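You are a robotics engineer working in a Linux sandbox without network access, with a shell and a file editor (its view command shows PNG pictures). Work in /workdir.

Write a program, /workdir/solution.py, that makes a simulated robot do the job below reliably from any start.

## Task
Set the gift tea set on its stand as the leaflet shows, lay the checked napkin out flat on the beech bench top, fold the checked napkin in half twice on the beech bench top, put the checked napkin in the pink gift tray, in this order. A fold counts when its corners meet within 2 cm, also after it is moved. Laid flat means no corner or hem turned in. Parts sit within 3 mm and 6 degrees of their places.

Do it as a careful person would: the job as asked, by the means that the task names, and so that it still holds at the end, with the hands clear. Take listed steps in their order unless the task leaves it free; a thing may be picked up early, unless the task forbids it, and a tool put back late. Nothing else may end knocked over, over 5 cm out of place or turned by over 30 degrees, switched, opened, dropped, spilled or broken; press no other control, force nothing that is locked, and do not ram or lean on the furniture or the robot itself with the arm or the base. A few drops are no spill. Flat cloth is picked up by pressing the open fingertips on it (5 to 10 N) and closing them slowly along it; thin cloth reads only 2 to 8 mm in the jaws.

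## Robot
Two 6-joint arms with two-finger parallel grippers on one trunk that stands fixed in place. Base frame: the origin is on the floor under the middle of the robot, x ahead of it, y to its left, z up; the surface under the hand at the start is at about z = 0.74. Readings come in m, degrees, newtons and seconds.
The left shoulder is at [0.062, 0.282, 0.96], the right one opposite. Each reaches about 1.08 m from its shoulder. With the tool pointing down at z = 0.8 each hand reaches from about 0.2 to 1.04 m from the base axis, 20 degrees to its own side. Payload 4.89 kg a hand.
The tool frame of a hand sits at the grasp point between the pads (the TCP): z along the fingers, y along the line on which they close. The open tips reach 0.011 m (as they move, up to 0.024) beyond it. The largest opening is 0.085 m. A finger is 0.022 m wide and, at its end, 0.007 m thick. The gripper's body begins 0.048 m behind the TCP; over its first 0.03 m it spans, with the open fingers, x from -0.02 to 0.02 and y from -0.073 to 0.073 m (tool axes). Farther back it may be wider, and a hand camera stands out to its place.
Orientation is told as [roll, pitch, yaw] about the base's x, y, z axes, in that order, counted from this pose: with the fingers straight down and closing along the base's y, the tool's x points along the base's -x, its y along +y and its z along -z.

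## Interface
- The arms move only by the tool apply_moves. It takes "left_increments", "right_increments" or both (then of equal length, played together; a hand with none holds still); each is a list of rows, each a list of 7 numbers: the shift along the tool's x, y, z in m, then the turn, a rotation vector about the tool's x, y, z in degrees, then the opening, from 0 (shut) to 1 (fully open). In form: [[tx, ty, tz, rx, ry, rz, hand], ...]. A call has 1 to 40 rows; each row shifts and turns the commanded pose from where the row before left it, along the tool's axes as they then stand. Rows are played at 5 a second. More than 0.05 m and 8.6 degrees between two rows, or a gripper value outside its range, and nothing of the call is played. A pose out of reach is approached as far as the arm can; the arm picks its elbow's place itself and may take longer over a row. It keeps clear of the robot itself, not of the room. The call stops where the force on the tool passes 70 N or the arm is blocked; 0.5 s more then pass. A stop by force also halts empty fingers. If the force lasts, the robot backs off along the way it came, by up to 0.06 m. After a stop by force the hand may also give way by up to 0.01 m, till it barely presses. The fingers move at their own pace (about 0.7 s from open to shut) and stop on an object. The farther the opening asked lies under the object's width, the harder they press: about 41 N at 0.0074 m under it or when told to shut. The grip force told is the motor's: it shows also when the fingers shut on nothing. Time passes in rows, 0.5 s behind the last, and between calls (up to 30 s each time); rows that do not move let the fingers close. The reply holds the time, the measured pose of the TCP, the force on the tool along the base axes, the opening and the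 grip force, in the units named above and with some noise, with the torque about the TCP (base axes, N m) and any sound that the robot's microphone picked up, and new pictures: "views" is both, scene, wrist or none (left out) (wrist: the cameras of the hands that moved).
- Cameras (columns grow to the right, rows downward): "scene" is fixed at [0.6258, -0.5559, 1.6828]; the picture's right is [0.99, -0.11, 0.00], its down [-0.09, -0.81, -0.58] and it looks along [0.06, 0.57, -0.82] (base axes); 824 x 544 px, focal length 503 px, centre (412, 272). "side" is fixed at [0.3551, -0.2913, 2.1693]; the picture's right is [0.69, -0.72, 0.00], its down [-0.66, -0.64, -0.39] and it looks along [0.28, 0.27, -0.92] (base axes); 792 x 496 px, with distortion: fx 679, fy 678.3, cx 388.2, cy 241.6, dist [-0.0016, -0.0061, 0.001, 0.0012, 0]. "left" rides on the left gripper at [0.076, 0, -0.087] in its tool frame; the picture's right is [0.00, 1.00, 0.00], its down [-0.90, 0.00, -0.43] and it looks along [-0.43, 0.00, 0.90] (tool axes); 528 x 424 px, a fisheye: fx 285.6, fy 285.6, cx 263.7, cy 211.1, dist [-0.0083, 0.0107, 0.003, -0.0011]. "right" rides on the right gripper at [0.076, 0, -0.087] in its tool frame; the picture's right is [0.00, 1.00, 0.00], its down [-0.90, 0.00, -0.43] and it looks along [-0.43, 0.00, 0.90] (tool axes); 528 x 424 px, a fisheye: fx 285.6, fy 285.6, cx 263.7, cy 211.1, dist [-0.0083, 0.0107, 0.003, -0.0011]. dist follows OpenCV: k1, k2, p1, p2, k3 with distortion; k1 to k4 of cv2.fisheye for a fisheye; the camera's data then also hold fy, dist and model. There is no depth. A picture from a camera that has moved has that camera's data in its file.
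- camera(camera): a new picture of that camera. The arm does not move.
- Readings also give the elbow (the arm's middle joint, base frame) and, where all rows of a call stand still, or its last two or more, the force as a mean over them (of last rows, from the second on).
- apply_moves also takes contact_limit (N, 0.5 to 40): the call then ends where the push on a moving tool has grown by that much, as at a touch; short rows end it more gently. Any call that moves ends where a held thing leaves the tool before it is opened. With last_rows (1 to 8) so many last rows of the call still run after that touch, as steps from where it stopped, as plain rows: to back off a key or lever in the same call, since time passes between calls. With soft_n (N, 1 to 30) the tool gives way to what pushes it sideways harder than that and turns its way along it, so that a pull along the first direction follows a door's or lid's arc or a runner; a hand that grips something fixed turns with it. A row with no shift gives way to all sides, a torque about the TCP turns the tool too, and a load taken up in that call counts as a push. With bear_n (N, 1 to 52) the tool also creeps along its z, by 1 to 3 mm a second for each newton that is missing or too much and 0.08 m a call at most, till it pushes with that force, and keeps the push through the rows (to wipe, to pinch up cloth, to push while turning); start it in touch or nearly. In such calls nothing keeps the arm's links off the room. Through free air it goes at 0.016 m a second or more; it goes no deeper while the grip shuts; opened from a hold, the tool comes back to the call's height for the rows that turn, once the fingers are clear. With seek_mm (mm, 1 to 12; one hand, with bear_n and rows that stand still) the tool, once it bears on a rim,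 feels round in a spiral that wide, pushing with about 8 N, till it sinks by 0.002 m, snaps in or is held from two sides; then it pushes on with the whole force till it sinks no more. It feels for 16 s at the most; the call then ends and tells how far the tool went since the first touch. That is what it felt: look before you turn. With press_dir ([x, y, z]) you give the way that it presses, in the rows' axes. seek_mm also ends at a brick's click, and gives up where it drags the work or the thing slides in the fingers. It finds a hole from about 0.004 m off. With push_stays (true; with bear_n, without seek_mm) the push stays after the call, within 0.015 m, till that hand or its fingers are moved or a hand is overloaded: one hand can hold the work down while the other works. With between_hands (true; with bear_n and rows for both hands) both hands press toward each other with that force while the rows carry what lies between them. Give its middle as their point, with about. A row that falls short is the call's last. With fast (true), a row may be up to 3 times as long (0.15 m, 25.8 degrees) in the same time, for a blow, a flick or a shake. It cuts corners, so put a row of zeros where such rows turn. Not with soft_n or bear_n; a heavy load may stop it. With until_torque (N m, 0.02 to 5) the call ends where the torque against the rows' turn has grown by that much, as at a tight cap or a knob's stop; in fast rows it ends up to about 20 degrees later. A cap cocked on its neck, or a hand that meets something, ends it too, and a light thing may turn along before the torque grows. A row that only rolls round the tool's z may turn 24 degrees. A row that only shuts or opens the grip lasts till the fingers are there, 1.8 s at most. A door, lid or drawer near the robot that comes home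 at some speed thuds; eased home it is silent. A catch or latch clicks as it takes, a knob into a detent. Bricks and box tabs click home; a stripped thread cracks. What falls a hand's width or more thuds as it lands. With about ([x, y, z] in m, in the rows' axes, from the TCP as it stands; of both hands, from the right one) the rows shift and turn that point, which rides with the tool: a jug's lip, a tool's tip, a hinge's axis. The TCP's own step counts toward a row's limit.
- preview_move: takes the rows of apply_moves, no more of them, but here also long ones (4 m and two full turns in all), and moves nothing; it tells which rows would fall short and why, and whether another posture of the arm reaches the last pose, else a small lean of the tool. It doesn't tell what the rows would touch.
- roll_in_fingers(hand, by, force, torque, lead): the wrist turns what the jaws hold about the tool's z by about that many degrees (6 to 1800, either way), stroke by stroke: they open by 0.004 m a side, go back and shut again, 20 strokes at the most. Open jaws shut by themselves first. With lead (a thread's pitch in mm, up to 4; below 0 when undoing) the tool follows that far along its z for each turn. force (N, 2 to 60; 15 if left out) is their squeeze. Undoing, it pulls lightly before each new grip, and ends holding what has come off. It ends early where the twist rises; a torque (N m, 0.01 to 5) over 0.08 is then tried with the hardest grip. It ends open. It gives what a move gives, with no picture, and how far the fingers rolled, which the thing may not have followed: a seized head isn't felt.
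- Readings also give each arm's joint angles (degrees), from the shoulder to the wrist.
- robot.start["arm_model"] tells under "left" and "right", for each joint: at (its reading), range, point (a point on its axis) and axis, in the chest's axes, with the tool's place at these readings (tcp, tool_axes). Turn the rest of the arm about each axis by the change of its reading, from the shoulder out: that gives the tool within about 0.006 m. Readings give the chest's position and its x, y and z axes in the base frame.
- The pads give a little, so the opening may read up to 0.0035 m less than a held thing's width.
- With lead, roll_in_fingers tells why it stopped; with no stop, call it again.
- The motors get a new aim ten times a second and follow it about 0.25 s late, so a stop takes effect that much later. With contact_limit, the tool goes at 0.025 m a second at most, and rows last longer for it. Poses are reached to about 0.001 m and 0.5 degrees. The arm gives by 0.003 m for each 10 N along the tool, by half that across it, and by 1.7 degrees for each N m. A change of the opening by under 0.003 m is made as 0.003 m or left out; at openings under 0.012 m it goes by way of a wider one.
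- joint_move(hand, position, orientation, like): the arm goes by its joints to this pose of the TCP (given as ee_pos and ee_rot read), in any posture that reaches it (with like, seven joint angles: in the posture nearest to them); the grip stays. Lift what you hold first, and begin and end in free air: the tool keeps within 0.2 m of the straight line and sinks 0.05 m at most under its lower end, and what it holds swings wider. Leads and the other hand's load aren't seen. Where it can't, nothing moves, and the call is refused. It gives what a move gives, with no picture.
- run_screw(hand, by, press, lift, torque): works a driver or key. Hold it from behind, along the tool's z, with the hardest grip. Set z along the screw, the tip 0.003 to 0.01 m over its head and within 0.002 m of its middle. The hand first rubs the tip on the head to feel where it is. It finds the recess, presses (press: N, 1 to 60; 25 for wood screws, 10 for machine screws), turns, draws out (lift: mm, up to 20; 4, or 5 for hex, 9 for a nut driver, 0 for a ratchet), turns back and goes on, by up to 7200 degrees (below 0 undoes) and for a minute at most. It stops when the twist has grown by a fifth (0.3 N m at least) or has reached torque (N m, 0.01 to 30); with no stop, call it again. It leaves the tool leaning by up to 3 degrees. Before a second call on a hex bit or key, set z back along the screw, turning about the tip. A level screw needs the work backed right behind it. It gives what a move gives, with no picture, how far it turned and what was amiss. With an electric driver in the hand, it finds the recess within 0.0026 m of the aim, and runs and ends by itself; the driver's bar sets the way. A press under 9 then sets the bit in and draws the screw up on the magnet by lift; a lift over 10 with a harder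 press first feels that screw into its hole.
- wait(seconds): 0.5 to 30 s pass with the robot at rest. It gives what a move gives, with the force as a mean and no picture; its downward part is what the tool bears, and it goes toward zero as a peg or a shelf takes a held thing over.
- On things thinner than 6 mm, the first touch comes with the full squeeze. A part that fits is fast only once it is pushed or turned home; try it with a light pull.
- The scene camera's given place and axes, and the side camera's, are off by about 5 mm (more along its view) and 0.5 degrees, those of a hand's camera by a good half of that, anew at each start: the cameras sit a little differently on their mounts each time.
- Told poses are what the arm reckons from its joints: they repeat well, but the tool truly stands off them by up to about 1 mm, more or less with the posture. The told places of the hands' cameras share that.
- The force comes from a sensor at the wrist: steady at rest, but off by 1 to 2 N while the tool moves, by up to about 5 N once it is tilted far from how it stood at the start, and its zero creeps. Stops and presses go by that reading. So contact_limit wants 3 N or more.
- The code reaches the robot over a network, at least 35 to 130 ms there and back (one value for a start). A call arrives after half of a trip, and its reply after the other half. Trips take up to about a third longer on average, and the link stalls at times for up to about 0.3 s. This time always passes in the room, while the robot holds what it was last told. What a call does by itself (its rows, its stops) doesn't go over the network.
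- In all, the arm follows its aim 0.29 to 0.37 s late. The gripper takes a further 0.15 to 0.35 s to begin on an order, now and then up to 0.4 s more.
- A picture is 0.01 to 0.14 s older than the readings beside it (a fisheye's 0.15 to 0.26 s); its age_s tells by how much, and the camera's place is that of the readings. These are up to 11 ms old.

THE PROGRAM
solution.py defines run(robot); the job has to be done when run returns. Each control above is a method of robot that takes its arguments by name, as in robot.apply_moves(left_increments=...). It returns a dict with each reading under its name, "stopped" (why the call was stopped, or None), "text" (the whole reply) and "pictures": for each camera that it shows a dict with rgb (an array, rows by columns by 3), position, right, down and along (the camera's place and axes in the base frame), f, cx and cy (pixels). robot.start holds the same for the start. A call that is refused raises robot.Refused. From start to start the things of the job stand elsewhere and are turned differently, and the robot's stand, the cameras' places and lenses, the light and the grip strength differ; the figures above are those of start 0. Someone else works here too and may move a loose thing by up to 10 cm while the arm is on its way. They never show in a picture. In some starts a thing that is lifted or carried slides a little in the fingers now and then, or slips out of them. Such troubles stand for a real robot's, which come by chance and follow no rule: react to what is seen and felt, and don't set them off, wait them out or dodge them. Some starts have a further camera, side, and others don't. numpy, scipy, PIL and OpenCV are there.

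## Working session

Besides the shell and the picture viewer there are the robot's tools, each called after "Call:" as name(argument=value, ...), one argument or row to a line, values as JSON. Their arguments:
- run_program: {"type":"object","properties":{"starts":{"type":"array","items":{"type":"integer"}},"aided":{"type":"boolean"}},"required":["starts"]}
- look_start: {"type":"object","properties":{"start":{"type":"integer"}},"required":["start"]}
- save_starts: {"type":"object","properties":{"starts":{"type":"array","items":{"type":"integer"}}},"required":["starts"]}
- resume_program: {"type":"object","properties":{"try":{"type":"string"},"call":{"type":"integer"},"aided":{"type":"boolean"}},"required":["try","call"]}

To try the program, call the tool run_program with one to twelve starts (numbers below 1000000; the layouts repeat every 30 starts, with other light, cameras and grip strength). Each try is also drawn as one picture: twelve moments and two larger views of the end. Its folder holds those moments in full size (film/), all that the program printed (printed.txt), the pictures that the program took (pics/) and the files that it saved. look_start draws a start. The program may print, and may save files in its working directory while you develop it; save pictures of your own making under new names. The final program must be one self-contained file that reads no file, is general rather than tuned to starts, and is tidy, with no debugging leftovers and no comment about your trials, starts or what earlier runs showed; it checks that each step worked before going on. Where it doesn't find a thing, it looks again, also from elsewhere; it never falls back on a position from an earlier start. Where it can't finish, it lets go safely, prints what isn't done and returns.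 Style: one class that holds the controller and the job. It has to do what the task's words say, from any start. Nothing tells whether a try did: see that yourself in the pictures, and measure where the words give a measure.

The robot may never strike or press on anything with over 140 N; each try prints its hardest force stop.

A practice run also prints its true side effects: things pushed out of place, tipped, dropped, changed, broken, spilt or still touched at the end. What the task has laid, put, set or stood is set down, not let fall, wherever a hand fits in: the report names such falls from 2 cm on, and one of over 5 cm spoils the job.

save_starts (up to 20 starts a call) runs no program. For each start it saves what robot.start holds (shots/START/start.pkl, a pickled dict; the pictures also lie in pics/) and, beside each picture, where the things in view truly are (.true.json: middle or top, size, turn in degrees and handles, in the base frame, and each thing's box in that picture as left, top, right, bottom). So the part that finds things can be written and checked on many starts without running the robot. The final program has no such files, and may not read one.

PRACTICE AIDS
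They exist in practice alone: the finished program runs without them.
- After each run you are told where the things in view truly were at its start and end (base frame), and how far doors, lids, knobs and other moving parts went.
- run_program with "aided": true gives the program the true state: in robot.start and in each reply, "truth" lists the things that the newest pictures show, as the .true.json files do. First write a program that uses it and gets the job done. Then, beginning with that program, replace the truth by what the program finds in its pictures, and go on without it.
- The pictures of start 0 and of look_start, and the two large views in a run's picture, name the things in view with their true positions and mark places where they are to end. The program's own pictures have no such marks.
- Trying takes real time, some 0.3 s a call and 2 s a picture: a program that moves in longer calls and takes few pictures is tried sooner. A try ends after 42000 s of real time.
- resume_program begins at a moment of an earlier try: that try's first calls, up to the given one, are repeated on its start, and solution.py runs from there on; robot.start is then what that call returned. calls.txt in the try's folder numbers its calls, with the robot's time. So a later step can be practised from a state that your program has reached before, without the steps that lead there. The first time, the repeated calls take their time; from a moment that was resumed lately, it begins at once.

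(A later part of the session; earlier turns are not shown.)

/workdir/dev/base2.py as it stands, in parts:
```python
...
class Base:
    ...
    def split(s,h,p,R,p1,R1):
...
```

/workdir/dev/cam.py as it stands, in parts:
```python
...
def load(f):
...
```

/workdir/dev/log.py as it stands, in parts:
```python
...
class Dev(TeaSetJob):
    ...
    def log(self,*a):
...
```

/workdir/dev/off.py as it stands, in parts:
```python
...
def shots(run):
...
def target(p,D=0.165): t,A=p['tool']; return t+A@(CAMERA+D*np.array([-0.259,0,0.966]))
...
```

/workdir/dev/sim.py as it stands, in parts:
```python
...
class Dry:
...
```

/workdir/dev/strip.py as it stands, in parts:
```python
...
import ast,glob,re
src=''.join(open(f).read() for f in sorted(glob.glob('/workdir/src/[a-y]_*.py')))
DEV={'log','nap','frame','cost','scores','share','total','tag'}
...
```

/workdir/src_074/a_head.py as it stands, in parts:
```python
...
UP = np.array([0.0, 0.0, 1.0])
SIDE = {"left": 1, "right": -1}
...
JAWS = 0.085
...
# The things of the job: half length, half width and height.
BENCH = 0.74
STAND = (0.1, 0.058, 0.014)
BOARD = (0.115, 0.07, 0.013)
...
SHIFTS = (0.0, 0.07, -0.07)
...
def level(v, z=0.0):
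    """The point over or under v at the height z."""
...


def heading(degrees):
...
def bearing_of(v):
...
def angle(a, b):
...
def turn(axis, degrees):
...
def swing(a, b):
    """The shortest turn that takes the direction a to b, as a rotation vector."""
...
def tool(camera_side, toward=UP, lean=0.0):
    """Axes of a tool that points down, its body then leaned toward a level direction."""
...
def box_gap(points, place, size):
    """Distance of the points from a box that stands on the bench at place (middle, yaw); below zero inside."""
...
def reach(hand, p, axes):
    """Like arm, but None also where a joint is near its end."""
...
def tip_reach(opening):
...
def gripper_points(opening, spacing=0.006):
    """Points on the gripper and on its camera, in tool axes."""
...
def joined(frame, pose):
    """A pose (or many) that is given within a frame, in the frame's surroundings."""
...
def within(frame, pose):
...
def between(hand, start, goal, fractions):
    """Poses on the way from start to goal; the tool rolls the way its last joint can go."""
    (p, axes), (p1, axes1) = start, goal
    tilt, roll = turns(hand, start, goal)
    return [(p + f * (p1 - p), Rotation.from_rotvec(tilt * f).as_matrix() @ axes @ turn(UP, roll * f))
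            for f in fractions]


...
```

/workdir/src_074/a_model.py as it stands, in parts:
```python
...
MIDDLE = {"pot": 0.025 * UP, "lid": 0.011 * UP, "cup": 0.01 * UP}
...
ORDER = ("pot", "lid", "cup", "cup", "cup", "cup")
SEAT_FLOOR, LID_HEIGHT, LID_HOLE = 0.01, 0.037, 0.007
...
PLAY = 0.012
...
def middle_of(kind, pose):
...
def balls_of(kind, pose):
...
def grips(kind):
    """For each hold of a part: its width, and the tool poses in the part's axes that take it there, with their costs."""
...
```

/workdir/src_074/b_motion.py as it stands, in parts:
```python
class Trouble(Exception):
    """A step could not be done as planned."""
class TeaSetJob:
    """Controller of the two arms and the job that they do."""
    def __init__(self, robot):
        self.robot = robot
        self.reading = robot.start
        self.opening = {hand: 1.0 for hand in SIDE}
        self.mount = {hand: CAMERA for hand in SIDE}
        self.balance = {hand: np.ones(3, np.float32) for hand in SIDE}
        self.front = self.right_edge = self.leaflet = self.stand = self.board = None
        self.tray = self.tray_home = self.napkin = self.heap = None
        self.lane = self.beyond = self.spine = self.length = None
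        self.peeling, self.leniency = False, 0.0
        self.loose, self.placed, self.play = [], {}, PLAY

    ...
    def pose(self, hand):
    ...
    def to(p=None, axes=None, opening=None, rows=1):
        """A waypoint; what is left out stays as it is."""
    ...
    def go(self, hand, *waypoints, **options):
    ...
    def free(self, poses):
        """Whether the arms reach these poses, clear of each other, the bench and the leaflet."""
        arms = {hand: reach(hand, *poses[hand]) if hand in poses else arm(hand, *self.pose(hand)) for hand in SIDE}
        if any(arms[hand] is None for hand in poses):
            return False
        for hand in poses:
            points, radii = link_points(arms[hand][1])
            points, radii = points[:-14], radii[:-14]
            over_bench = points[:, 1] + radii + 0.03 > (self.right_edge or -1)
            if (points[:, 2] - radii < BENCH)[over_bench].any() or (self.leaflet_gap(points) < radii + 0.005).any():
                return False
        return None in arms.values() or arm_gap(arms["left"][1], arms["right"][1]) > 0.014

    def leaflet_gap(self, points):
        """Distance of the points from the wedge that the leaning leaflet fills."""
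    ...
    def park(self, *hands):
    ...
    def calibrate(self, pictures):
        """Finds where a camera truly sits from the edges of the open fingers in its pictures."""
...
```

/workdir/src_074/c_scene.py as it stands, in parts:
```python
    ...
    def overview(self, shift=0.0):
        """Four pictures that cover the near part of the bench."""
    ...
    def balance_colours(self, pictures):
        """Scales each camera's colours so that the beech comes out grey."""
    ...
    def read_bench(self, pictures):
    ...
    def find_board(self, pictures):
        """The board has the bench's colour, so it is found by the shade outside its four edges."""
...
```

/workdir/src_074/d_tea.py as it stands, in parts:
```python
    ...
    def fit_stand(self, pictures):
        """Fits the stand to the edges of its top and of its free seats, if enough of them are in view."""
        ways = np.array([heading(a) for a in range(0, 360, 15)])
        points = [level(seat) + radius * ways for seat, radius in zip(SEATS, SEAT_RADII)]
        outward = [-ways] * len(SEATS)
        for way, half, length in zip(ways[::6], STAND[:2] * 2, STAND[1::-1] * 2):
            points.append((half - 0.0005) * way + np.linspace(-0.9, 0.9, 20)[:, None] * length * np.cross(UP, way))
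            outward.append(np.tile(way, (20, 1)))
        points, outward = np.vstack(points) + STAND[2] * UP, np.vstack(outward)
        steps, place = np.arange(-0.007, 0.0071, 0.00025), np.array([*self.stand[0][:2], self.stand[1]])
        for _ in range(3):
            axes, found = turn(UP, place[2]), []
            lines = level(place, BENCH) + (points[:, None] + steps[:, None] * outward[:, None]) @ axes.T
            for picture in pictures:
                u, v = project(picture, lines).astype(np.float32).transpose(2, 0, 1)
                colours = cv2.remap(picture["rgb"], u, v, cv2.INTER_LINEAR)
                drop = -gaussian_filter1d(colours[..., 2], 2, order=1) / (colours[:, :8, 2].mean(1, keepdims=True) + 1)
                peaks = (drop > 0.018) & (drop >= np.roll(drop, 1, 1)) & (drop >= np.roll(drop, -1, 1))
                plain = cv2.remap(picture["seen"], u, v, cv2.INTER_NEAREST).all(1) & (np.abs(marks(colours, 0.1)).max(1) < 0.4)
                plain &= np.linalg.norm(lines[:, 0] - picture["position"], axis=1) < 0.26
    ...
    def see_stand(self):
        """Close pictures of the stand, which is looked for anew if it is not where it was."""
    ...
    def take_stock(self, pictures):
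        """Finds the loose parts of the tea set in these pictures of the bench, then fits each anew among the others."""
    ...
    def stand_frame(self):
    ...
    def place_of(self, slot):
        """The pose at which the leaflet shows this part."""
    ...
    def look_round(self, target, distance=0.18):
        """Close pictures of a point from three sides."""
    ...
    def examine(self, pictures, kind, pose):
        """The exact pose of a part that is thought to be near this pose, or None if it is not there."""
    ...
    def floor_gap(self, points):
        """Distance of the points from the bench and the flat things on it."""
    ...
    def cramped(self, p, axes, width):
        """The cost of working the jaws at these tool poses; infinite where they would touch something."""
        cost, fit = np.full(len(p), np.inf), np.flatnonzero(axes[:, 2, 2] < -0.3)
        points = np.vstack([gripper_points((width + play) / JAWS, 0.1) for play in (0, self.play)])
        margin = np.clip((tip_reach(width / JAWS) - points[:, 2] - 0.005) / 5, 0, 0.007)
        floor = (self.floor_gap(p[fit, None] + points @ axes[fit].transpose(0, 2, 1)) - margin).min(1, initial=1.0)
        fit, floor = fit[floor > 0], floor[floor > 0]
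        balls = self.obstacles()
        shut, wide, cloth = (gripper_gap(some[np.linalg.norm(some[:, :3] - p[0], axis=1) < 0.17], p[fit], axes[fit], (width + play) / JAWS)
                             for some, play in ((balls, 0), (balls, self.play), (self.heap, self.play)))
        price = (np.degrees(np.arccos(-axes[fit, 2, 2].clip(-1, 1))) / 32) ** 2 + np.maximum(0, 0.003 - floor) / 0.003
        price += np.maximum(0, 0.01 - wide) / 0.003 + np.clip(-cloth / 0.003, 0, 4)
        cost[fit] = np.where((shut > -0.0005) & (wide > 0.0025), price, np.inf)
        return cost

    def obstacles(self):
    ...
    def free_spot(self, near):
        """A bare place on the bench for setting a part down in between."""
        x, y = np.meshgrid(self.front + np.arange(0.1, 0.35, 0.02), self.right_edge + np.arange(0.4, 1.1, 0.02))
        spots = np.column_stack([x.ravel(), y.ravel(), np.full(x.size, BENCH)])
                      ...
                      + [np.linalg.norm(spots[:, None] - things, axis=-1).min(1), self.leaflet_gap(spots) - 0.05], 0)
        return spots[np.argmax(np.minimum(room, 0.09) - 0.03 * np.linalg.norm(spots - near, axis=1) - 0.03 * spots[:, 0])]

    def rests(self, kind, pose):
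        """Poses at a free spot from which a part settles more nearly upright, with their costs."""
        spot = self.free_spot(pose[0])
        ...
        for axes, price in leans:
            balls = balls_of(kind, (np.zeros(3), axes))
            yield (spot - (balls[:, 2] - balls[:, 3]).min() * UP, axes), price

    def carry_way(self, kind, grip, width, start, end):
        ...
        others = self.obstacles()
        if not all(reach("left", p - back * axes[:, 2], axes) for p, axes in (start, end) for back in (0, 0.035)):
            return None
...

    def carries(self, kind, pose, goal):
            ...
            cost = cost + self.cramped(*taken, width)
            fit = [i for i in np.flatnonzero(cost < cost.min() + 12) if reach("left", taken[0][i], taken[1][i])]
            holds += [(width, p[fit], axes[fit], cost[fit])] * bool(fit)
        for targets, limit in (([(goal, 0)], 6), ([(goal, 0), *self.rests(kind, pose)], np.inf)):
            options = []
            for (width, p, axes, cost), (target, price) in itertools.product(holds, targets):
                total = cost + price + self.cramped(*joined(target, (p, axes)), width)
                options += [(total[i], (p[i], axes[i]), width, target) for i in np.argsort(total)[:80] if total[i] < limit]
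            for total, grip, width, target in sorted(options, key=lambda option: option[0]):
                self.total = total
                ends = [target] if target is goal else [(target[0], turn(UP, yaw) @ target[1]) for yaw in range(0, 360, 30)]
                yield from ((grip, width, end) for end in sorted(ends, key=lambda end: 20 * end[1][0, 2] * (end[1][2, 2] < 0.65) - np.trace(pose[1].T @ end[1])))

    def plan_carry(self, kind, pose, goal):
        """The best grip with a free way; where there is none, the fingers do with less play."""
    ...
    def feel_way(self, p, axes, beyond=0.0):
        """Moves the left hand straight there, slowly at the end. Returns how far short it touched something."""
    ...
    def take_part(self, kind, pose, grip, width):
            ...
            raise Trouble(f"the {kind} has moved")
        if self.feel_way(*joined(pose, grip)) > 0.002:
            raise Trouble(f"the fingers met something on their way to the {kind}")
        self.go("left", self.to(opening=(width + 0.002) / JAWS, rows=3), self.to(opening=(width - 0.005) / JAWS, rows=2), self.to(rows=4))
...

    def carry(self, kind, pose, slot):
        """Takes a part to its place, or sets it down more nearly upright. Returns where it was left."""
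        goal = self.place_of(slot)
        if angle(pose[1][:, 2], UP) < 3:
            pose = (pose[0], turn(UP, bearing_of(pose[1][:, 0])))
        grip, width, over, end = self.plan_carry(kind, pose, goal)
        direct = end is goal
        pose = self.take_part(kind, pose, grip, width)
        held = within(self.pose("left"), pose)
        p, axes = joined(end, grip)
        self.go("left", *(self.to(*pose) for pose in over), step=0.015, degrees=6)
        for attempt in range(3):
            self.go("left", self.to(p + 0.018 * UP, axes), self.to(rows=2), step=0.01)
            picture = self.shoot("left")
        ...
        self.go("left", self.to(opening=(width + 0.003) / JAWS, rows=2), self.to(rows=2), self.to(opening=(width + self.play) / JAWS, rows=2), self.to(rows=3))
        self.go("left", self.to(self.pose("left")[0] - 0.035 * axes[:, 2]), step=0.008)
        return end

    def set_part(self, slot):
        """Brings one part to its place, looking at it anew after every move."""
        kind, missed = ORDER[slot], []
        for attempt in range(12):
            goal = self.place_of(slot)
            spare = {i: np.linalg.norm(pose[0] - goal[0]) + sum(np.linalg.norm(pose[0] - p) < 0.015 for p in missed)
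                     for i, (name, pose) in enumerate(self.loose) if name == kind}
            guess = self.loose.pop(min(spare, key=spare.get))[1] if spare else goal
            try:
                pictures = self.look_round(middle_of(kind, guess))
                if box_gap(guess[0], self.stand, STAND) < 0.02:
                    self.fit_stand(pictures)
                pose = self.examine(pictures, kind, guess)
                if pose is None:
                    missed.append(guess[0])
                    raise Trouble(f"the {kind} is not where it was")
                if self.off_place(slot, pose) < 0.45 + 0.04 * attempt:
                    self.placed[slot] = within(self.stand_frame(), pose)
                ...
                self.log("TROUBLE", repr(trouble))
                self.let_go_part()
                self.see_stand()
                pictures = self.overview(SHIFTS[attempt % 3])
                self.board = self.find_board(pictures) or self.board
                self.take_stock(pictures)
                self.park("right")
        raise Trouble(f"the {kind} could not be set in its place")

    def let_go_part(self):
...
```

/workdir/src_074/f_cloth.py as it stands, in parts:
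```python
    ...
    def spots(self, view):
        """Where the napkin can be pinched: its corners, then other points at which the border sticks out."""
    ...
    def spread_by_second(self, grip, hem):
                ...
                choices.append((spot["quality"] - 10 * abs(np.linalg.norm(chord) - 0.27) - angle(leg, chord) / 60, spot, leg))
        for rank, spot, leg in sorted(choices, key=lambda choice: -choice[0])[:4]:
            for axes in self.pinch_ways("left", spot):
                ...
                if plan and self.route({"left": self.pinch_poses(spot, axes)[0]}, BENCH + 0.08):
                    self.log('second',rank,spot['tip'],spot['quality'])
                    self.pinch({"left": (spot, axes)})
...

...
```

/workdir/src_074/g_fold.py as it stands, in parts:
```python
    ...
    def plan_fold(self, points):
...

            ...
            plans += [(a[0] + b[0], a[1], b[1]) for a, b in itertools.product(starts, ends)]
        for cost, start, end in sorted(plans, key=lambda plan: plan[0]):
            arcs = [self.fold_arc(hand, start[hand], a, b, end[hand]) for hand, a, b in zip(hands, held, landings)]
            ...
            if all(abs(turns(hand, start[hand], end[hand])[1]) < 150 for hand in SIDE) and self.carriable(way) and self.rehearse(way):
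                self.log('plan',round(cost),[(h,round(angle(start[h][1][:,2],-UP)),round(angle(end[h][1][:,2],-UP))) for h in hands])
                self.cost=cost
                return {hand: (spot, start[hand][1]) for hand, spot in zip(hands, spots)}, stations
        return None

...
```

View /workdir/v/sc.png

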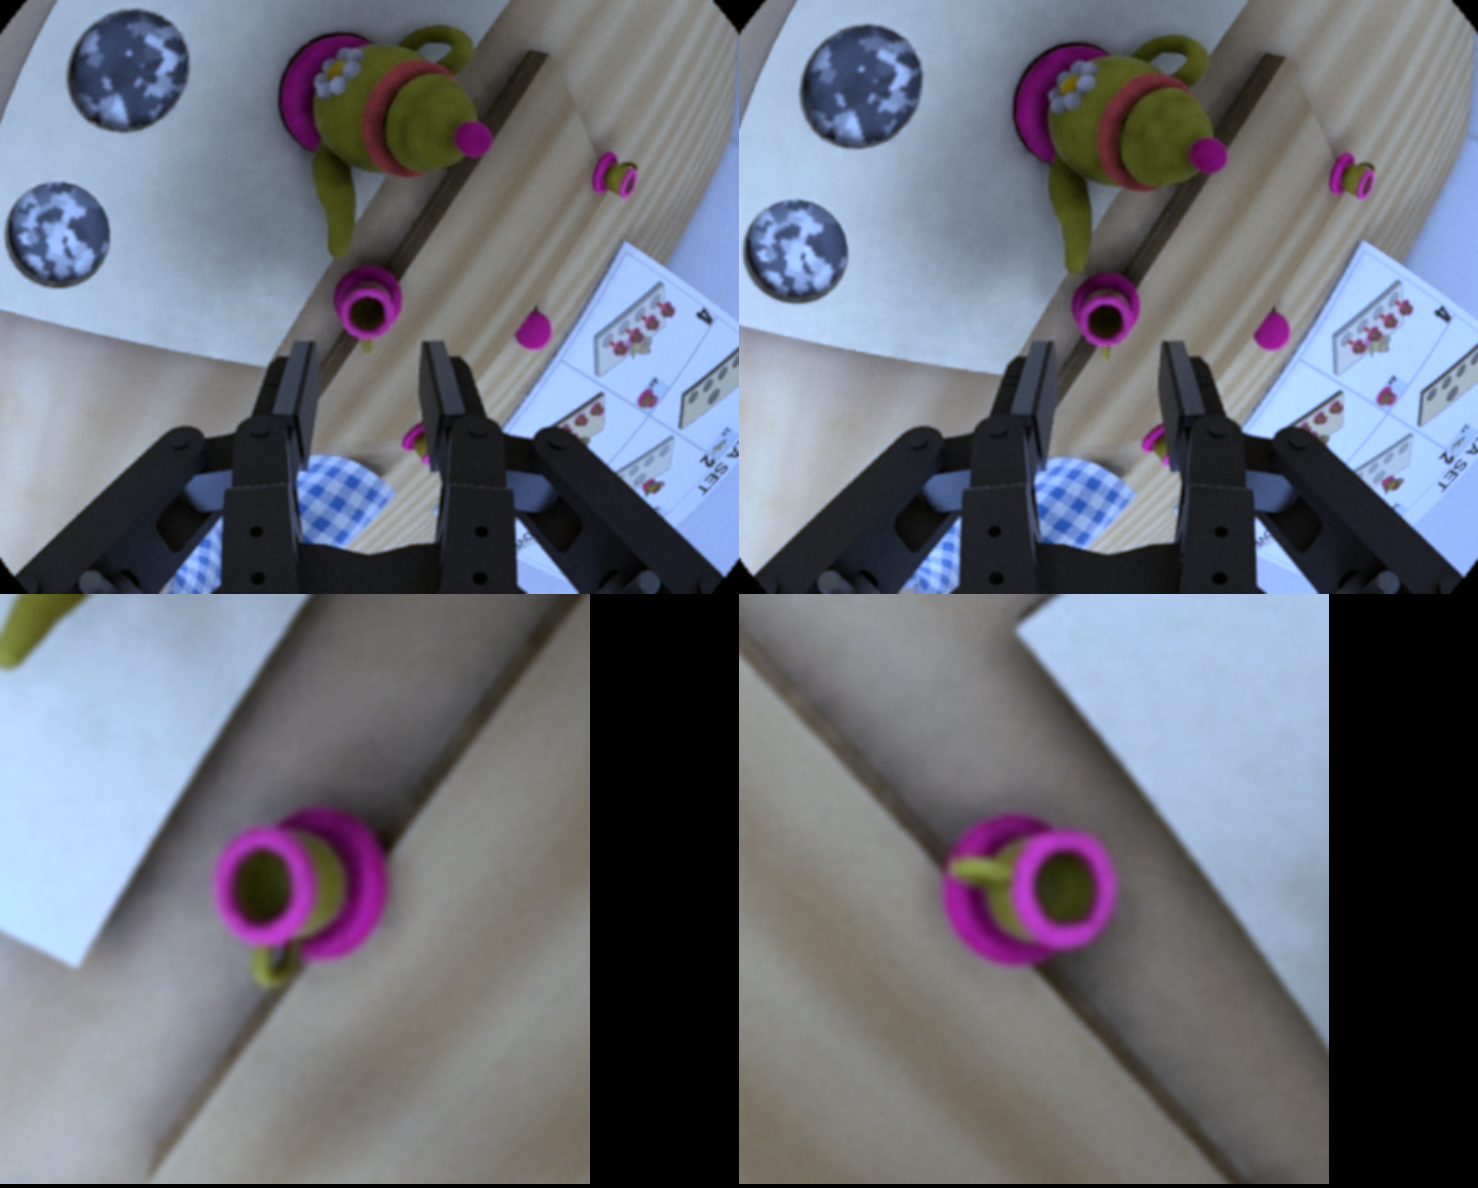

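```bash
cd /workdir && grep -l "plan_carry" dev/*.py | xargs ls -la; for f in $(grep -l "plan_carry" dev/*.py | xargs ls -t | head -2); do echo "--- $f"; cat $f | cut -c1-260 | head -50; done; echo ---; sed -n 1,45p dev/t_way.py | cut -c1-260
```

```text
-rw-r--r-- 1 agent agent 1239 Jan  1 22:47 dev/t_noplan.py
-rw-r--r-- 1 agent agent 1595 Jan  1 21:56 dev/t_plan.py
--- dev/t_noplan.py
exec(open('dev/sim.py').read())
np.set_printoptions(precision=4,suppress=True,linewidth=200,legacy='1.25')
run,call,kind,slot=sys.argv[1],int(sys.argv[2]),sys.argv[3],int(sys.argv[4])
TeaSetJob.log=lambda s,*a: print('   ',*a); TeaSetJob.told=lambda s,*a:''
S=pickle.load(open(f'runs/{run}/shots.pkl','rb')); _,P=shots(run)
pics=[p for p,s in zip(P,S) if s['call']<=call][-3:]
j=TeaSetJob(Dry(pics[-1]['reading'])); j.__dict__.update(pickle.loads(pickle.load(open(f'runs/{run}/states.pkl','rb'))[call-1]))
c=target(pics[0],0.18); pose=j.examine(pics,kind,(c-MIDDLE[kind],np.eye(3))); print(pose,j.board,j.stand)
b=balls_of(kind,pose); print('low',(b[:,2]-b[:,3]).min(),'gap to board',(box_gap(b[:,:3],j.board,BOARD)-b[:,3]).min())
for width,p,axes,cost in grips(kind):
    tp,ta=joined(pose,(p,axes)); c=j.cramped(tp,ta,width); print(len(c),np.isfinite(c).sum(),np.sort(c)[:5])
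    ok=ta[:,2,2]<-0.3
    points = np.vstack([gripper_points((width + play) / JAWS, 0.1) for play in (0, PLAY)])
    fl=j.floor_gap(tp[ok,None]+points@ta[ok].transpose(0,2,1)).min(1); print('floor',np.sort(fl)[::-1][:10])
try: j.plan_carry(kind,pose,j.place_of(slot))
except Trouble as t: print(t)
save('sc',[crop(p,middle_of(kind,pose),70,3) for p in pics],3)
--- dev/t_plan.py
exec(open('dev/sim.py').read())
import time
np.set_printoptions(precision=3,suppress=True,linewidth=200,legacy='1.25')
D=pickle.load(open('/tmp/D21.pkl','rb')); F=pickle.load(open('/tmp/F.pkl','rb'))
TeaSetJob.log=lambda s,*a: print('   ',*a); TeaSetJob.told=lambda s,*a:''
for k in SHAPES: t0=time.time(); print(k,[len(h[1]) for h in grips(k)],time.time()-t0)
for run,(st,P) in D.items():
    if sys.argv[1:] and run[9:] not in sys.argv[1:]: continue
    j=TeaSetJob(Dry(P[3]['reading'])); j.read_bench(P[:4]); j.park('right')
    parts=[]
    for f in F:
        if f['run']!=run or abs(angle(f['pose'][1][:,2],UP)-f['t']['tilt'])>12: continue
        kind,pose=f['kind'],f['pose']; b=balls_of(kind,pose); low=(b[:,2]-b[:,3]).min()-BENCH
        rise=min((fl-low for fl in (0,BOARD[2],BOARD[2]-LID_HOLE*(kind=='lid'))),key=abs); parts.append((kind,(pose[0]+rise*UP,pose[1])))
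    j.loose=parts; print(run)
    for slot in range(len(parts)):
        kind,pose=j.loose.pop(0)
        for n in range(4):
            t0=time.time(); goal=j.place_of(slot); print('  %3.0f'%angle(pose[1][:,2],UP),end='')
            if angle(pose[1][:,2],UP)<3: pose=(pose[0],turn(UP,bearing_of(pose[1][:,0])))
            try: grip,w,over,end=j.plan_carry(kind,pose,goal)
            except Trouble as t: print(t); break
            if time.time()-t0>6: print('      slow',time.time()-t0)
            if end is goal: break
            pose=end if angle(end[1][:,2],UP)>50 else (level(end[0],BENCH),Rotation.from_rotvec(swing(end[1][:,2],UP)).as_matrix()@end[1])
        j.placed[slot]=within(j.stand_frame(),goal)
---
exec(open('dev/sim.py').read())
from multiprocessing import Pool
import time
def layout(n):
    run=sorted(glob.glob(f'/workdir/runs/04[1-46]_start{n}')+glob.glob(f'/workdir/runs/06[178]_start{n}'))[-1]
    S=pickle.load(open(run+'/states.pkl','rb')); st=pickle.loads(S[min(40,max(S))])
    start=pickle.load(open('/workdir/shots/0/start.pkl','rb'))
    j=TeaSetJob(Dry(start)); j.__dict__.update({k:st[k] for k in ('front','right_edge','leaflet','stand','board')}); j.tray=st['tray_home'] or st['tray']
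    j.L=[]; j.log=lambda *a:j.L.append(a); j.nap=lambda *a:None; j.see_tray=lambda:None; j.robot.r['right_gripper_force']=30
    j.see_napkin=lambda:{'border':np.zeros((10,3))}; j.park('left','right'); return j
def true_leaf(n):
    for f in glob.glob(f'/workdir/shots/{n}/pics/*.true.json'):
        for l in json.load(open(f))['things']:
            if l['name']=='tea set leaflet':
                back=heading(l['yaw']+90); return (level(l['centre'],BENCH)-l['size'][1]/2*back,back,0.21)
def gaps(j,n,places,cloth):
    est=j.leaflet; j.leaflet=true_leaf(n) or est
    rim = TRAY[0] * np.array([heading(a) / np.abs(heading(a)).max() for a in range(0, 360, 3)])
    P=[np.array([*m[:2],y]) for m,y in places]; g=[]
    for a,b in zip(P,P[1:]):
        for p in np.linspace(a,b,40):
            pl=(level(p,BENCH),p[2]); g.append((box_gap(cloth,pl,TRAY).min(initial=1),j.leaflet_gap(pl[0]+rim@turn(UP,-p[2])).min()))
    j.leaflet=est; return (1000*np.min(g,0)).round()
def f(n):
    j=layout(n); out=[]; t=time.time(); F,R=j.front,j.right_edge
    def way(cloth):
        l=[a for a in j.L if a[0]=='tray way'][-1]; v=l[3][1]
        out.append('w%3d via %.2f %.2f %3d gap %s'%(l[1],v[0][0]-F,v[0][1]-R,v[1],gaps(j,n,l[3],cloth)[-2+(len(cloth)==0):]))
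    try:
        j.make_room(); way(np.zeros((0,3)))
        grip=np.array([F+0.093,R-0.015,BENCH+0.002]); along=heading(90); far=grip+0.1265*along
        j.slide_to_edge=lambda x,o:(grip,0.022,along,far); j.check_tray=lambda:None
        j.put_in_tray(); way(np.array([[F+0.1+u,R-0.04+v,BENCH] for u in np.linspace(-.075,.075,16) for v in np.linspace(0,.15,16)]))
        out.append(str([a[1:] for a in j.L if a[0]=='turning']))
        j.return_tray(); way(np.zeros((0,3)))
    except Trouble as e: out.append('!! '+str(e))
    return '%2d F%.2f %s %.0fs'%(n,F,' | '.join(out),time.time()-t)
if __name__=='__main__':
  with Pool(2) as pool:
    for l in pool.imap(f,range(30)): print(l)
```

```bash
cd /workdir && cat dev/sim.py | cut -c1-220; cat > dev/t_79.py <<'E'
exec(open('dev/sim.py').read())
np.set_printoptions(precision=3,suppress=True,linewidth=200,legacy='1.25')
TeaSetJob.log=lambda s,*a: None; TeaSetJob.told=lambda s,*a:''
for run,call in (('074_start79',19),('074_start79',39),('074_start80',19)):
    S=pickle.load(open(f'runs/{run}/shots.pkl','rb')); _,P=shots(run); kind='pot'
    pics=[p for p,s in zip(P,S) if s['call']<=call][-3:]
    j=TeaSetJob(Dry(pics[-1]['reading'])); j.__dict__.update(pickle.loads(pickle.load(open(f'runs/{run}/states.pkl','rb'))[call-1]))
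    c=target(pics[0],0.18); pose=j.examine(pics,kind,(c-MIDDLE[kind],np.eye(3))); print(run,call,'p',pose[0],'axis',pose[1][:,2],'spout',pose[1][:,0]); O=[]
    for width,p,axes,cost in grips(kind):
        tp,ta=joined(pose,(p,axes)); c=cost+j.cramped(tp,ta,width); ok=np.flatnonzero(np.isfinite(c))
        if not len(ok): continue
        for t,price in j.rests(kind,pose):
            if angle(t[1][:,2],UP)>90: continue
            T=c[ok]+price+j.cramped(*joined(t,(p[ok],axes[ok])),width)
            O+=[(T[k],width,c[i]-c.min(),angle(t[1][:,2],UP),angle(ta[i][:,2],-UP),bearing_of(-ta[i][:,2]),angle((t[1]@axes[i])[:,2],-UP),bool(reach('left',tp[i],ta[i]))) for k,i in enumerate(ok) if np.isfinite(T[k])]
    O.sort(); print(len(O)); print(np.array(O[:40:8])); print(np.array([o for o in O if o[-1]][:40:8]))
E
OMP_NUM_THREADS=1 python3 dev/t_79.py
```

```text
# kinematic dry run: a robot that only moves, and shows the saved pictures of a run
exec(open('dev/off.py').read())
class Dry:
    class Refused(Exception): pass
    def __init__(s,reading): s.start=dict(reading); s.r=dict(reading); s.r['stopped']=None; s.r['text']=''
    def preview_move(s,**k): return {'text':'every row is in reach'}
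    def camera(s,camera): return {'pictures':{camera:None}}
    def apply_moves(s,**k):
        for h in SIDE:
            if h+'_increments' in k:
                p=np.array(s.r[h+'_ee_pos']); A=Rotation.from_euler('xyz',s.r[h+'_ee_rot'],degrees=True).as_matrix()@np.diag([-1.,1,-1])
                for row in k[h+'_increments']:
                    assert np.linalg.norm(row[:3])<=0.05 and np.linalg.norm(row[3:6])<=8.6
                    p=p+A@row[:3]; A=A@Rotation.from_rotvec(row[3:6],degrees=True).as_matrix()
                    if not arm(h,p,A): print('UNREACH',h,p)
                s.r[h+'_ee_pos']=p; s.r[h+'_ee_rot']=Rotation.from_matrix(A@np.diag([-1.,1,-1])).as_euler('xyz',degrees=True); s.r[h+'_opening']=max(0.002,row[6]*0.085)
        return dict(s.r)
074_start79 19 p [0.648 0.074 0.759] axis [ 0.934 -0.355 -0.048] spout [ 0.306  0.862 -0.405]
2
[[21.116  0.037  7.352 22.    56.628 -2.633 18.252  0.   ]]
[]
074_start79 39 p [0.39  0.349 0.759] axis [-0.973  0.223 -0.063] spout [-0.231 -0.954  0.19 ]
638
[[ 15.634   0.067   2.85    0.     46.102 148.147  50.472   0.   ]
 [ 16.062   0.067   1.916   8.     36.483 143.977  52.647   0.   ]
 [ 16.178   0.067   2.032   8.     36.483 143.977  52.647   0.   ]
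 [ 16.3     0.067   1.916   8.     36.483 143.977  54.91    0.   ]
 [ 16.421   0.067   1.916  15.     36.483 143.977  45.989   0.   ]]
[]
074_start80 19 p [0.714 0.284 0.759] axis [ 0.998 -0.025 -0.052] spout [0.049 0.837 0.544]
14
[[18.717  0.037  1.811 22.    27.121 82.782 68.032  1.   ]
 [20.169  0.037  2.515 22.    12.326 74.9   69.132  0.   ]]
[[18.717  0.037  1.811 22.    27.121 82.782 68.032  1.   ]
 [20.444  0.037  4.911  8.    29.823 62.482 72.012  1.   ]]
```

```bash
cd /workdir && cat > dev/ed.py <<'E'
def sub(f,a,b,n=1):
    f='/workdir/src/'+f; s=open(f).read(); assert s.count(a)==n,(f,a,s.count(a)); open(f,'w').write(s.replace(a,b))
A,M,B,C,D,E,F,G,H='a_head.py a_model.py b_motion.py c_scene.py d_tea.py e_tray.py f_cloth.py g_fold.py h_job.py'.split()
E
python3 - <<'E'
exec(open('/workdir/dev/ed.py').read())
sub(A,'''BENCH = 0.74
''','''BENCH, BENCH_SIDES = 0.74, (0.78, 1.25)
''')
sub(A,'(p, axes), (p1, axes1) = start, goal','(p, axes), p1 = start, goal[0]')
sub(B,'clear of each other, the bench and the leaflet."""','clear of each other, the bench, the walls round it and the leaflet."""')
sub(B,'''            points, radii = points[:-14], radii[:-14]
''','''            if self.front and (points[:, :2] + radii[:, None] + 0.03 - [self.front, self.right_edge] > BENCH_SIDES).any():
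                return False
            points, radii = points[:-14], radii[:-14]
''')
sub(B,'self.loose, self.placed, self.play = [], {}, PLAY','self.loose, self.placed, self.failed, self.play = [], {}, [], PLAY')
sub(D,'''        points = np.vstack([gripper_points((width + play) / JAWS, 0.1) for play in (0, self.play)])
        margin = np.clip((tip_reach(width / JAWS) - points[:, 2] - 0.005) / 5, 0, 0.007)
        floor = (self.floor_gap(p[fit, None] + points @ axes[fit].transpose(0, 2, 1)) - margin).min(1, initial=1.0)
        fit, floor = fit[floor > 0], floor[floor > 0]
''','''        for spacing in (0.1, 0.006):
            points = np.vstack([gripper_points((width + play) / JAWS, spacing) for play in (0, self.play)])
            margin = np.clip((tip_reach(width / JAWS) - points[:, 2] - 0.005) / 5, 0, 0.007)
            floor = (self.floor_gap(p[fit, None] + points @ axes[fit].transpose(0, 2, 1)) - margin).min(1, initial=1.0)
            fit, floor = fit[floor > 0], floor[floor > 0]
''')
sub(D,'- 0.03 * spots[:, 0])]','- 0.05 * np.abs(spots[:, 0] - 0.52))]')
sub(D,'''    def rests(self, kind, pose):
        """Poses at a free spot from which a part settles more nearly upright, with their costs."""''','''    def awkward(self, kind, pose):
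        """For a lying part, the share of the ways to take it from its top that the arm cannot go."""
        if pose[1][2, 2] > 0.65:
            return 0.0
        top = bearing_of(pose[1][:, 2])
        ways = [tool(heading(top + roll), heading(top + aside), 45) for aside in (-25, 25) for roll in (0, 90, 180, 270)]
        return np.mean([not self.free({"left": (middle_of(kind, pose) - 0.055 * axes[:, 2], axes)}) for axes in ways])

    def rests(self, kind, pose):
        """Poses at a free spot from which a part settles more nearly upright: for each lean all its turns, and its cost."""''')
sub(D,'''            yield (spot - (balls[:, 2] - balls[:, 3]).min() * UP, axes), price
''','''            ends = [(spot - (balls[:, 2] - balls[:, 3]).min() * UP, turn(UP, yaw) @ axes) for yaw in range(0, 360, 30)]
            yield sorted(ends, key=lambda end: 20 * self.awkward(kind, end) - np.trace(pose[1].T @ end[1])), price
''')
sub(D,'''        if not all(reach("left", p - back * axes[:, 2], axes) for p, axes in (start, end) for back in (0, 0.035)):''',
'''        if not all(self.free({"left": (p - back * axes[:, 2], axes)}) for p, axes in (start, end) for back in (0, 0.035)):''')
sub(D,'''            fit = [i for i in np.flatnonzero(cost < cost.min() + 12) if reach("left", taken[0][i], taken[1][i])]
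''','''            for where, how in self.failed:
                alike = np.abs((taken[1] * how).sum(1)).min(1) > 0.93
                cost += 5 * (alike & (np.linalg.norm(taken[0] - where, axis=1) < 0.012))
            fit = [i for i in np.flatnonzero(cost < cost.min() + 12) if reach("left", taken[0][i], taken[1][i])]
''')
sub(D,'''        for targets, limit in (([(goal, 0)], 6), ([(goal, 0), *self.rests(kind, pose)], np.inf)):
            options = []
            for (width, p, axes, cost), (target, price) in itertools.product(holds, targets):
                total = cost + price + self.cramped(*joined(target, (p, axes)), width)
                options += [(total[i], (p[i], axes[i]), width, target) for i in np.argsort(total)[:80] if total[i] < limit]
            for total, grip, width, target in sorted(options, key=lambda option: option[0]):
                self.total = total
                ends = [target] if target is goal else [(target[0], turn(UP, yaw) @ target[1]) for yaw in range(0, 360, 30)]
                yield from ((grip, width, end) for end in sorted(ends, key=lambda end: 20 * end[1][0, 2] * (end[1][2, 2] < 0.65) - np.trace(pose[1].T @ end[1])))
''','''        for rests, limit in (([], 6), (self.rests(kind, pose), np.inf)):
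            options = []
            for (width, p, axes, cost), (ends, price) in itertools.product(holds, [([goal], 0), *rests]):
                total = cost + price + self.cramped(*joined(ends[0], (p, axes)), width)
                options += [(total[i], (p[i], axes[i]), width, ends) for i in np.argsort(total)[:80] if total[i] < limit]
            for _, grip, width, ends in sorted(options, key=lambda option: option[0]):
                self.total = _
                yield from ((grip, width, end) for end in ends)
''')
sub(D,'''        if self.feel_way(*joined(pose, grip)) > 0.002:
''','''        self.failed.append((p, axes))
        if self.feel_way(*joined(pose, grip)) > 0.002:
''')
sub(D,'''        for attempt in range(3):
            self.go("left", self.to(p + 0.018''','''        for _ in range(3):
            self.go("left", self.to(p + 0.018''')
sub(D,'''        self.go("left", self.to(self.pose("left")[0] - 0.035 * axes[:, 2]), step=0.008)
        return end''','''        self.go("left", self.to(self.pose("left")[0] - 0.035 * axes[:, 2]), step=0.008)
        self.failed.pop()
        return end''')
sub(D,'''        kind, missed = ORDER[slot], []
        for attempt in range(12):
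            goal = self.place_of(slot)
            spare = {i: np.linalg.norm(pose[0] - goal[0]) + sum(np.linalg.norm(pose[0] - p) < 0.015 for p in missed)
                     for i, (name, pose) in enumerate(self.loose) if name == kind}
            guess = self.loose.pop(min(spare, key=spare.get))[1] if spare else goal
            try:
                pictures = self.look_round(middle_of(kind, guess))
                if box_gap(guess[0], self.stand, STAND) < 0.02:
                    self.fit_stand(pictures)
                pose = self.examine(pictures, kind, guess)
                if pose is None:
                    missed.append(guess[0])
                    raise''','''        kind, missed, lost = ORDER[slot], [], False
        for attempt in range(14):
            guess = goal = self.place_of(slot)
            try:
                if lost:
                    self.look_anew(SHIFTS[attempt % 3])
                    lost = False
                spare = {i: np.linalg.norm(pose[0] - goal[0]) + sum(np.linalg.norm(pose[0] - p) < 0.015 for p in missed)
                         for i, (name, pose) in enumerate(self.loose) if name == kind}
                guess = self.loose.pop(min(spare, key=spare.get))[1] if spare else goal
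                pictures = self.look_round(middle_of(kind, guess))
                if box_gap(guess[0], self.stand, STAND) < 0.02:
                    self.fit_stand(pictures)
                pose = self.examine(pictures, kind, guess)
                if pose is None:
                    missed.append(guess[0])
                    raise''')
sub(D,'''                self.let_go_part()
                self.see_stand()
                pictures = self.overview(SHIFTS[attempt % 3])
                self.board = self.find_board(pictures) or self.board
                self.take_stock(pictures)
                self.park("right")
        raise Trouble(f"the {kind} could not be set in its place")
''','''                missed += [guess[0]] * int(np.linalg.norm(guess[0] - goal[0]) > 0.04)
                lost = True
        raise Trouble(f"the {kind} could not be set in its place")

    def look_anew(self, shift):
        """Empties the hand and finds the stand, the board and the loose parts again."""
        with contextlib.suppress(Trouble):
            self.let_go_part()
        self.park(*SIDE)
        self.see_stand()
        pictures = self.overview(shift)
        self.board = self.find_board(pictures) or self.board
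        self.take_stock(pictures)
        self.park("right")
''')
sub(D,'0.45 + 0.04 * attempt','0.45 + 0.035 * attempt')
sub(F,'for rank, spot, leg in sorted(choices','for _, spot, leg in sorted(choices'); sub(F,"self.log('second',rank,","self.log('second',_,")
sub(G,'for cost, start, end in sorted(plans','for _, start, end in sorted(plans'); sub(G,"round(cost),[(h","round(_),[(h"); sub(G,"                self.cost=cost\n","")
E
python3 dev/strip.py
cat > dev/t_stock30.py <<'E'
# loose parts of all 30 layouts from saved survey pictures -> dev/L30.pkl
exec(open('dev/sim.py').read())
import os
from multiprocessing import Pool
TeaSetJob.log=lambda s,*a: None
def f(n):
    R=[d for k in (n,n+30,n+60) for d in glob.glob(f'/workdir/runs/0*_start{k}') if d.split('/')[-1][:3] in('041','042','043','044','046','061','067','068','073','074')]
    for d in sorted(R,key=lambda d:(d.split('/')[-1][:3] in('061','074'),d))[::-1]:
        if not os.path.exists(d+'/states.pkl'): continue
        S=pickle.load(open(d+'/states.pkl','rb')); st=pickle.loads(S[10]); K=('front','right_edge','leaflet','stand','board','tray','heap','loose')
        if not st.get('loose'):
            if not os.path.exists(d+'/shots.pkl'): continue
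            j,P=shots(d.split('/')[-1]); P=P[:4]; j.balance={h:np.ones(3,np.float32) for h in SIDE}; j.balance_colours(P)
            for h in SIDE: j.calibrate([p for p in P if p['hand']==h])
            j.read_bench(P); j.take_stock(P); st=j.__dict__
        print(n,d[-11:],'front %.2f'%st['front'],[(k,round(angle(p[1][:,2],UP))) for k,p in st['loose']],flush=True)
        return {k:st[k] for k in K}
with Pool(2) as pool: pickle.dump(pool.map(f,range(30),1),open('dev/L30.pkl','wb'))
E
OMP_NUM_THREADS=1 python3 dev/t_stock30.py | sort -n | sed "s/[(',]//g; s/)/,/g"
```

```text
unused function __init__
unknown attributes set()
1914 lines, longest 159 over 140: 11 over 120: 99
0 /061_start0 front 0.44 [pot 95, cup 1, cup 1, cup 1, cup 45, lid 6,]
1 074_start61 front 0.44 [cup 4, cup 3, cup 5, cup 42, pot 1, lid 3,]
2 /061_start2 front 0.29 [cup 1, cup 1, cup 1, cup 49, pot 0, lid 1,]
3 074_start63 front 0.34 [cup 1, cup 1, cup 1, cup 38, lid 59, pot 1,]
4 074_start64 front 0.39 [cup 1, cup 108, cup 107, cup 44, lid 163, pot 1,]
5 /061_start5 front 0.44 [cup 2, cup 1, cup 108, cup 1, pot 1, lid 2,]
6 073_start36 front 0.34 [cup 2, cup 4, cup 2, cup 6, lid 8, pot 1,]
7 /061_start7 front 0.44 [cup 1, cup 2, cup 4, cup 39, pot 171, lid 118,]
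8 /061_start8 front 0.39 [pot 96, cup 1, cup 1, cup 1, cup 107, lid 1,]
9 073_start39 front 0.34 [cup 1, cup 1, cup 0, cup 31, lid 3, pot 2,]
10 074_start70 front 0.34 [cup 3, cup 3, cup 37, cup 106, lid 2, pot 2,]
11 074_start71 front 0.44 [cup 1, cup 2, cup 3, pot 2, cup 51, lid 1,]
12 061_start12 front 0.44 [cup 2, cup 4, cup 2, cup 43, pot 0, lid 1,]
13 061_start13 front 0.44 [cup 2, cup 1, cup 1, cup 37, pot 2, lid 3,]
14 073_start44 front 0.34 [cup 2, cup 44, cup 45, cup 44, lid 0, pot 1,]
15 061_start15 front 0.34 [cup 3, cup 2, cup 2, cup 53, lid 58, pot 0,]
16 073_start46 front 0.29 [cup 4, cup 37, cup 109, cup 39, pot 0, lid 2,]
17 074_start77 front 0.44 [cup 3, cup 1, cup 3, pot 1, cup 105, lid 2,]
18 074_start78 front 0.39 [cup 2, cup 1, cup 1, cup 108, pot 2, lid 1,]
19 074_start79 front 0.29 [pot 94, cup 3, cup 3, cup 3, cup 43, lid 5,]
20 074_start80 front 0.34 [pot 93, cup 2, cup 1, cup 1, cup 1, lid 0,]
21 061_start21 front 0.44 [cup 2, cup 2, cup 0, pot 1, cup 48, lid 1,]
22 061_start22 front 0.29 [cup 1, cup 1, cup 2, cup 103, pot 1, lid 3,]
23 073_start53 front 0.39 [cup 2, cup 1, cup 1, cup 2, pot 1, lid 2,]
24 061_start24 front 0.44 [pot 95, cup 1, cup 2, cup 0, cup 50, lid 1,]
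25 074_start85 front 0.39 [cup 3, cup 2, cup 39, cup 65, pot 0, lid 3,]
26 074_start86 front 0.39 [cup 2, cup 2, cup 1, cup 43, pot 2, lid 1,]
27 073_start57 front 0.29 [cup 5, cup 4, cup 41, cup 47, lid 6, pot 1,]
28 061_start28 front 0.34 [cup 2, cup 2, cup 2, cup 45, pot 1, lid 1,]
29 074_start89 front 0.34 [cup 2, cup 2, cup 45, cup 42, lid 2, pot 0,]
```

```bash
cd /workdir && python3 - <<'E'
exec(open('/workdir/dev/ed.py').read())
sub(D,'''        self.failed.append((p, axes))
''','')
sub(D,'''        direct = end is goal
''','''        direct = end is goal
        self.failed.append(joined(pose, grip))
''')
sub(D,'''Returns where it was left."""''','''Returns where it was left.

        The grip counts as failed until the part has been set down with it."""''')
sub(D,'''                missed += [guess[0]] * int(np.linalg.norm(guess[0] - goal[0]) > 0.04)
                lost = True
''','''                lost = True
                if np.linalg.norm(guess[0] - goal[0]) > 0.04:
                    missed.append(guess[0])
''')
E
cat > dev/t_rand.py <<'E'
# tea planner on the 30 layouts (seeds < 30) and on mixed ones: t_rand.py FROM TO [v]
exec(open('dev/sim.py').read())
from multiprocessing import Pool
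import time
L=pickle.load(open('dev/L30.pkl','rb')); START=pickle.load(open('/workdir/shots/0/start.pkl','rb'))
np.set_printoptions(precision=3,suppress=True,linewidth=200,legacy='1.25')
def snap(j,kind,pose):
    if angle(pose[1][:,2],UP)<10: c=middle_of(kind,pose); A=turn(UP,bearing_of(pose[1][:,0])); pose=(c-A@MIDDLE[kind],A)
    b=balls_of(kind,pose); low=(b[:,2]-b[:,3]).min()-BENCH
    return pose[0]+min((fl-low for fl in (0,BOARD[2],BOARD[2]-LID_HOLE*(kind=='lid'))),key=abs)*UP,pose[1]
def world(seed):
    rng=np.random.default_rng(seed)
    while True:
        a,b=(seed,seed) if seed<30 else (rng.choice([0,8,19,20,24,7,3,4,15]) if rng.random()<0.3 else rng.integers(30),rng.integers(30))
        j=TeaSetJob(Dry(START)); j.__dict__.update(L[b]); j.L=[]; j.log=lambda *x:j.L.append(x)
        fa=(L[a]['board'][0],turn(UP,L[a]['board'][1])); fb=(j.board[0],turn(UP,j.board[1]+180*(seed>=30 and rng.random()<0.5))); j.loose=[]; ok=True
        for kind,pose in L[a]['loose']:
            pose=snap(j,kind,joined(fb,within(fa,pose))); t=angle(pose[1][:,2],UP)
            if seed>=30:
                for k in range(20):
                    c=middle_of(kind,pose); A=turn(UP,rng.uniform(0,360))@pose[1] if t<10 or t>80 or kind=='lid' else pose[1]; new=(c-A@MIDDLE[kind],A); B=balls_of(kind,new); O=j.obstacles()
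                    if (box_gap(B[:,:3],j.stand,STAND)-B[:,3]).min()>0.003 and (t<80 and kind!='lid' or t<10 or (box_gap(B[:,:3],j.board,BOARD)-B[:,3]).min()>-0.001) and j.leaflet_gap(B[:,:3]).min()>0.04 \
                       and np.linalg.norm(j.heap[:,:2]-c[:2],axis=1).min()>0.03 and (np.linalg.norm(B[:,None,:3]-O[:,:3],axis=-1)-B[:,3:]-O[:,3]).min()>0.004: pose=new; break
                else: ok=False
            j.loose.append((kind,pose))
        if ok: j.park('right'); return j,a,b
def f(seed):
    j,a,b=world(seed); out=[]; t0=time.time(); j.shoot=lambda h:1
    for slot,kind in enumerate(ORDER):
        missed=[]; o=kind[0]
        for attempt in range(7):
            goal=j.place_of(slot)
            spare={i:np.linalg.norm(p[0]-goal[0])+sum(np.linalg.norm(p[0]-q)<0.015 for q in missed) for i,(n,p) in enumerate(j.loose) if n==kind}
            pose=j.loose.pop(min(spare,key=spare.get))[1]; o+='%d>'%angle(pose[1][:,2],UP)
            if len(j.look_round(middle_of(kind,pose)))<3: o+='(views)'
            try: grip,w,over,end=j.plan_carry(kind,pose,goal)
            except Trouble: o+='X'; missed.append(pose[0]); j.loose.append((kind,pose)); 
            else:
                o+='h'*(j.play<PLAY)
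                if end is goal: break
                j.loose.append((kind,end if angle(end[1][:,2],UP)>50 else (level(end[0],BENCH),Rotation.from_rotvec(swing(end[1][:,2],UP)).as_matrix()@end[1])))
            if len(missed)>=len(spare): return '%d (%d,%d) FAIL %s %s'%(seed,a,b,' '.join(out),o)
        else: return '%d (%d,%d) LOOP %s %s'%(seed,a,b,' '.join(out),o)
        j.placed[slot]=within(j.stand_frame(),goal); out.append(o)
    return '%d (%d,%d) ok %s %.0fs'%(seed,a,b,' '.join(out),time.time()-t0)
if __name__=='__main__':
  with Pool(2) as pool:
    for l in pool.imap(f,eval(sys.argv[1])): print(l,flush=True)
E
OMP_NUM_THREADS=1 timeout 570 python3 dev/t_rand.py 'range(30)'
```

```text
0 (0,0) ok p95>0> l0> c0> c0> c0> c44> 14s
1 (1,1) ok p0> l0> c0> c0> c42> c0> 11s
2 (2,2) ok p0> l0> c0> c0> c0> c49> 9s
3 (3,3) FAIL p0> l58>X
4 (4,4) LOOP p0> l162>162>162>162>162>162>162>
5 (5,5) ok p0> l0> c0> c0> c0> c107>105>0> 11s
6 (6,6) ok p0> l0> c0> c0> c0> c0> 9s
7 (7,7) ok p171>92> l118>55> c39> c0> c0> c0> 12s
8 (8,8) ok p95>0> l0> c0> c0> c107>0> c0> 12s
9 (9,9) ok p0> l0> c0> c0> c0> c30> 10s
10 (10,10) ok p0> l0> c37> c0> c0> c106>0> 11s
11 (11,11) ok p0> l0> c0> c0> c50> c0> 9s
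12 (12,12) ok p0> l0> c0> c0> c0> c42> 10s
13 (13,13) ok p0> l0> c36> c0> c0> c0> 8s
14 (14,14) ok p0> l0> c44> c43> c43> c0> 8s
15 (15,15) ok p0> l58>0> c0> c0> c0> c52> 11s
16 (16,16) ok p0> l0> c39> c36> c0> c108>0> 10s
17 (17,17) ok p0> l0> c104> c0> c0> c0> 10s
18 (18,18) ok p0> l0> c0> c0> c0> c108>0> 11s
19 (19,19) ok p93>0> l0> c0> c0> c0> c42> 11s
20 (20,20) ok p93>0> l0> c0> c0> c0> c0> 11s
21 (21,21) ok p0> l0> c0> c0> c0> c47> 10s
22 (22,22) ok p0> l0> c0> c102>0> c0> c0> 13s
23 (23,23) ok p0> l0> c0> c0> c0> c0> 11s
24 (24,24) ok p95> l0> c0> c0> c49> c0> 9s
25 (25,25) ok p0> l0> c38> c0> c0> c64> 9s
26 (26,26) ok p0> l0> c0> c0> c0> c43> 9s
27 (27,27) FAIL p0> l0>X
28 (28,28) ok p0> l0> c0> c0> c0> c45> 9s
29 (29,29) ok p0> l0> c0> c45> c41> c0> 9s
```

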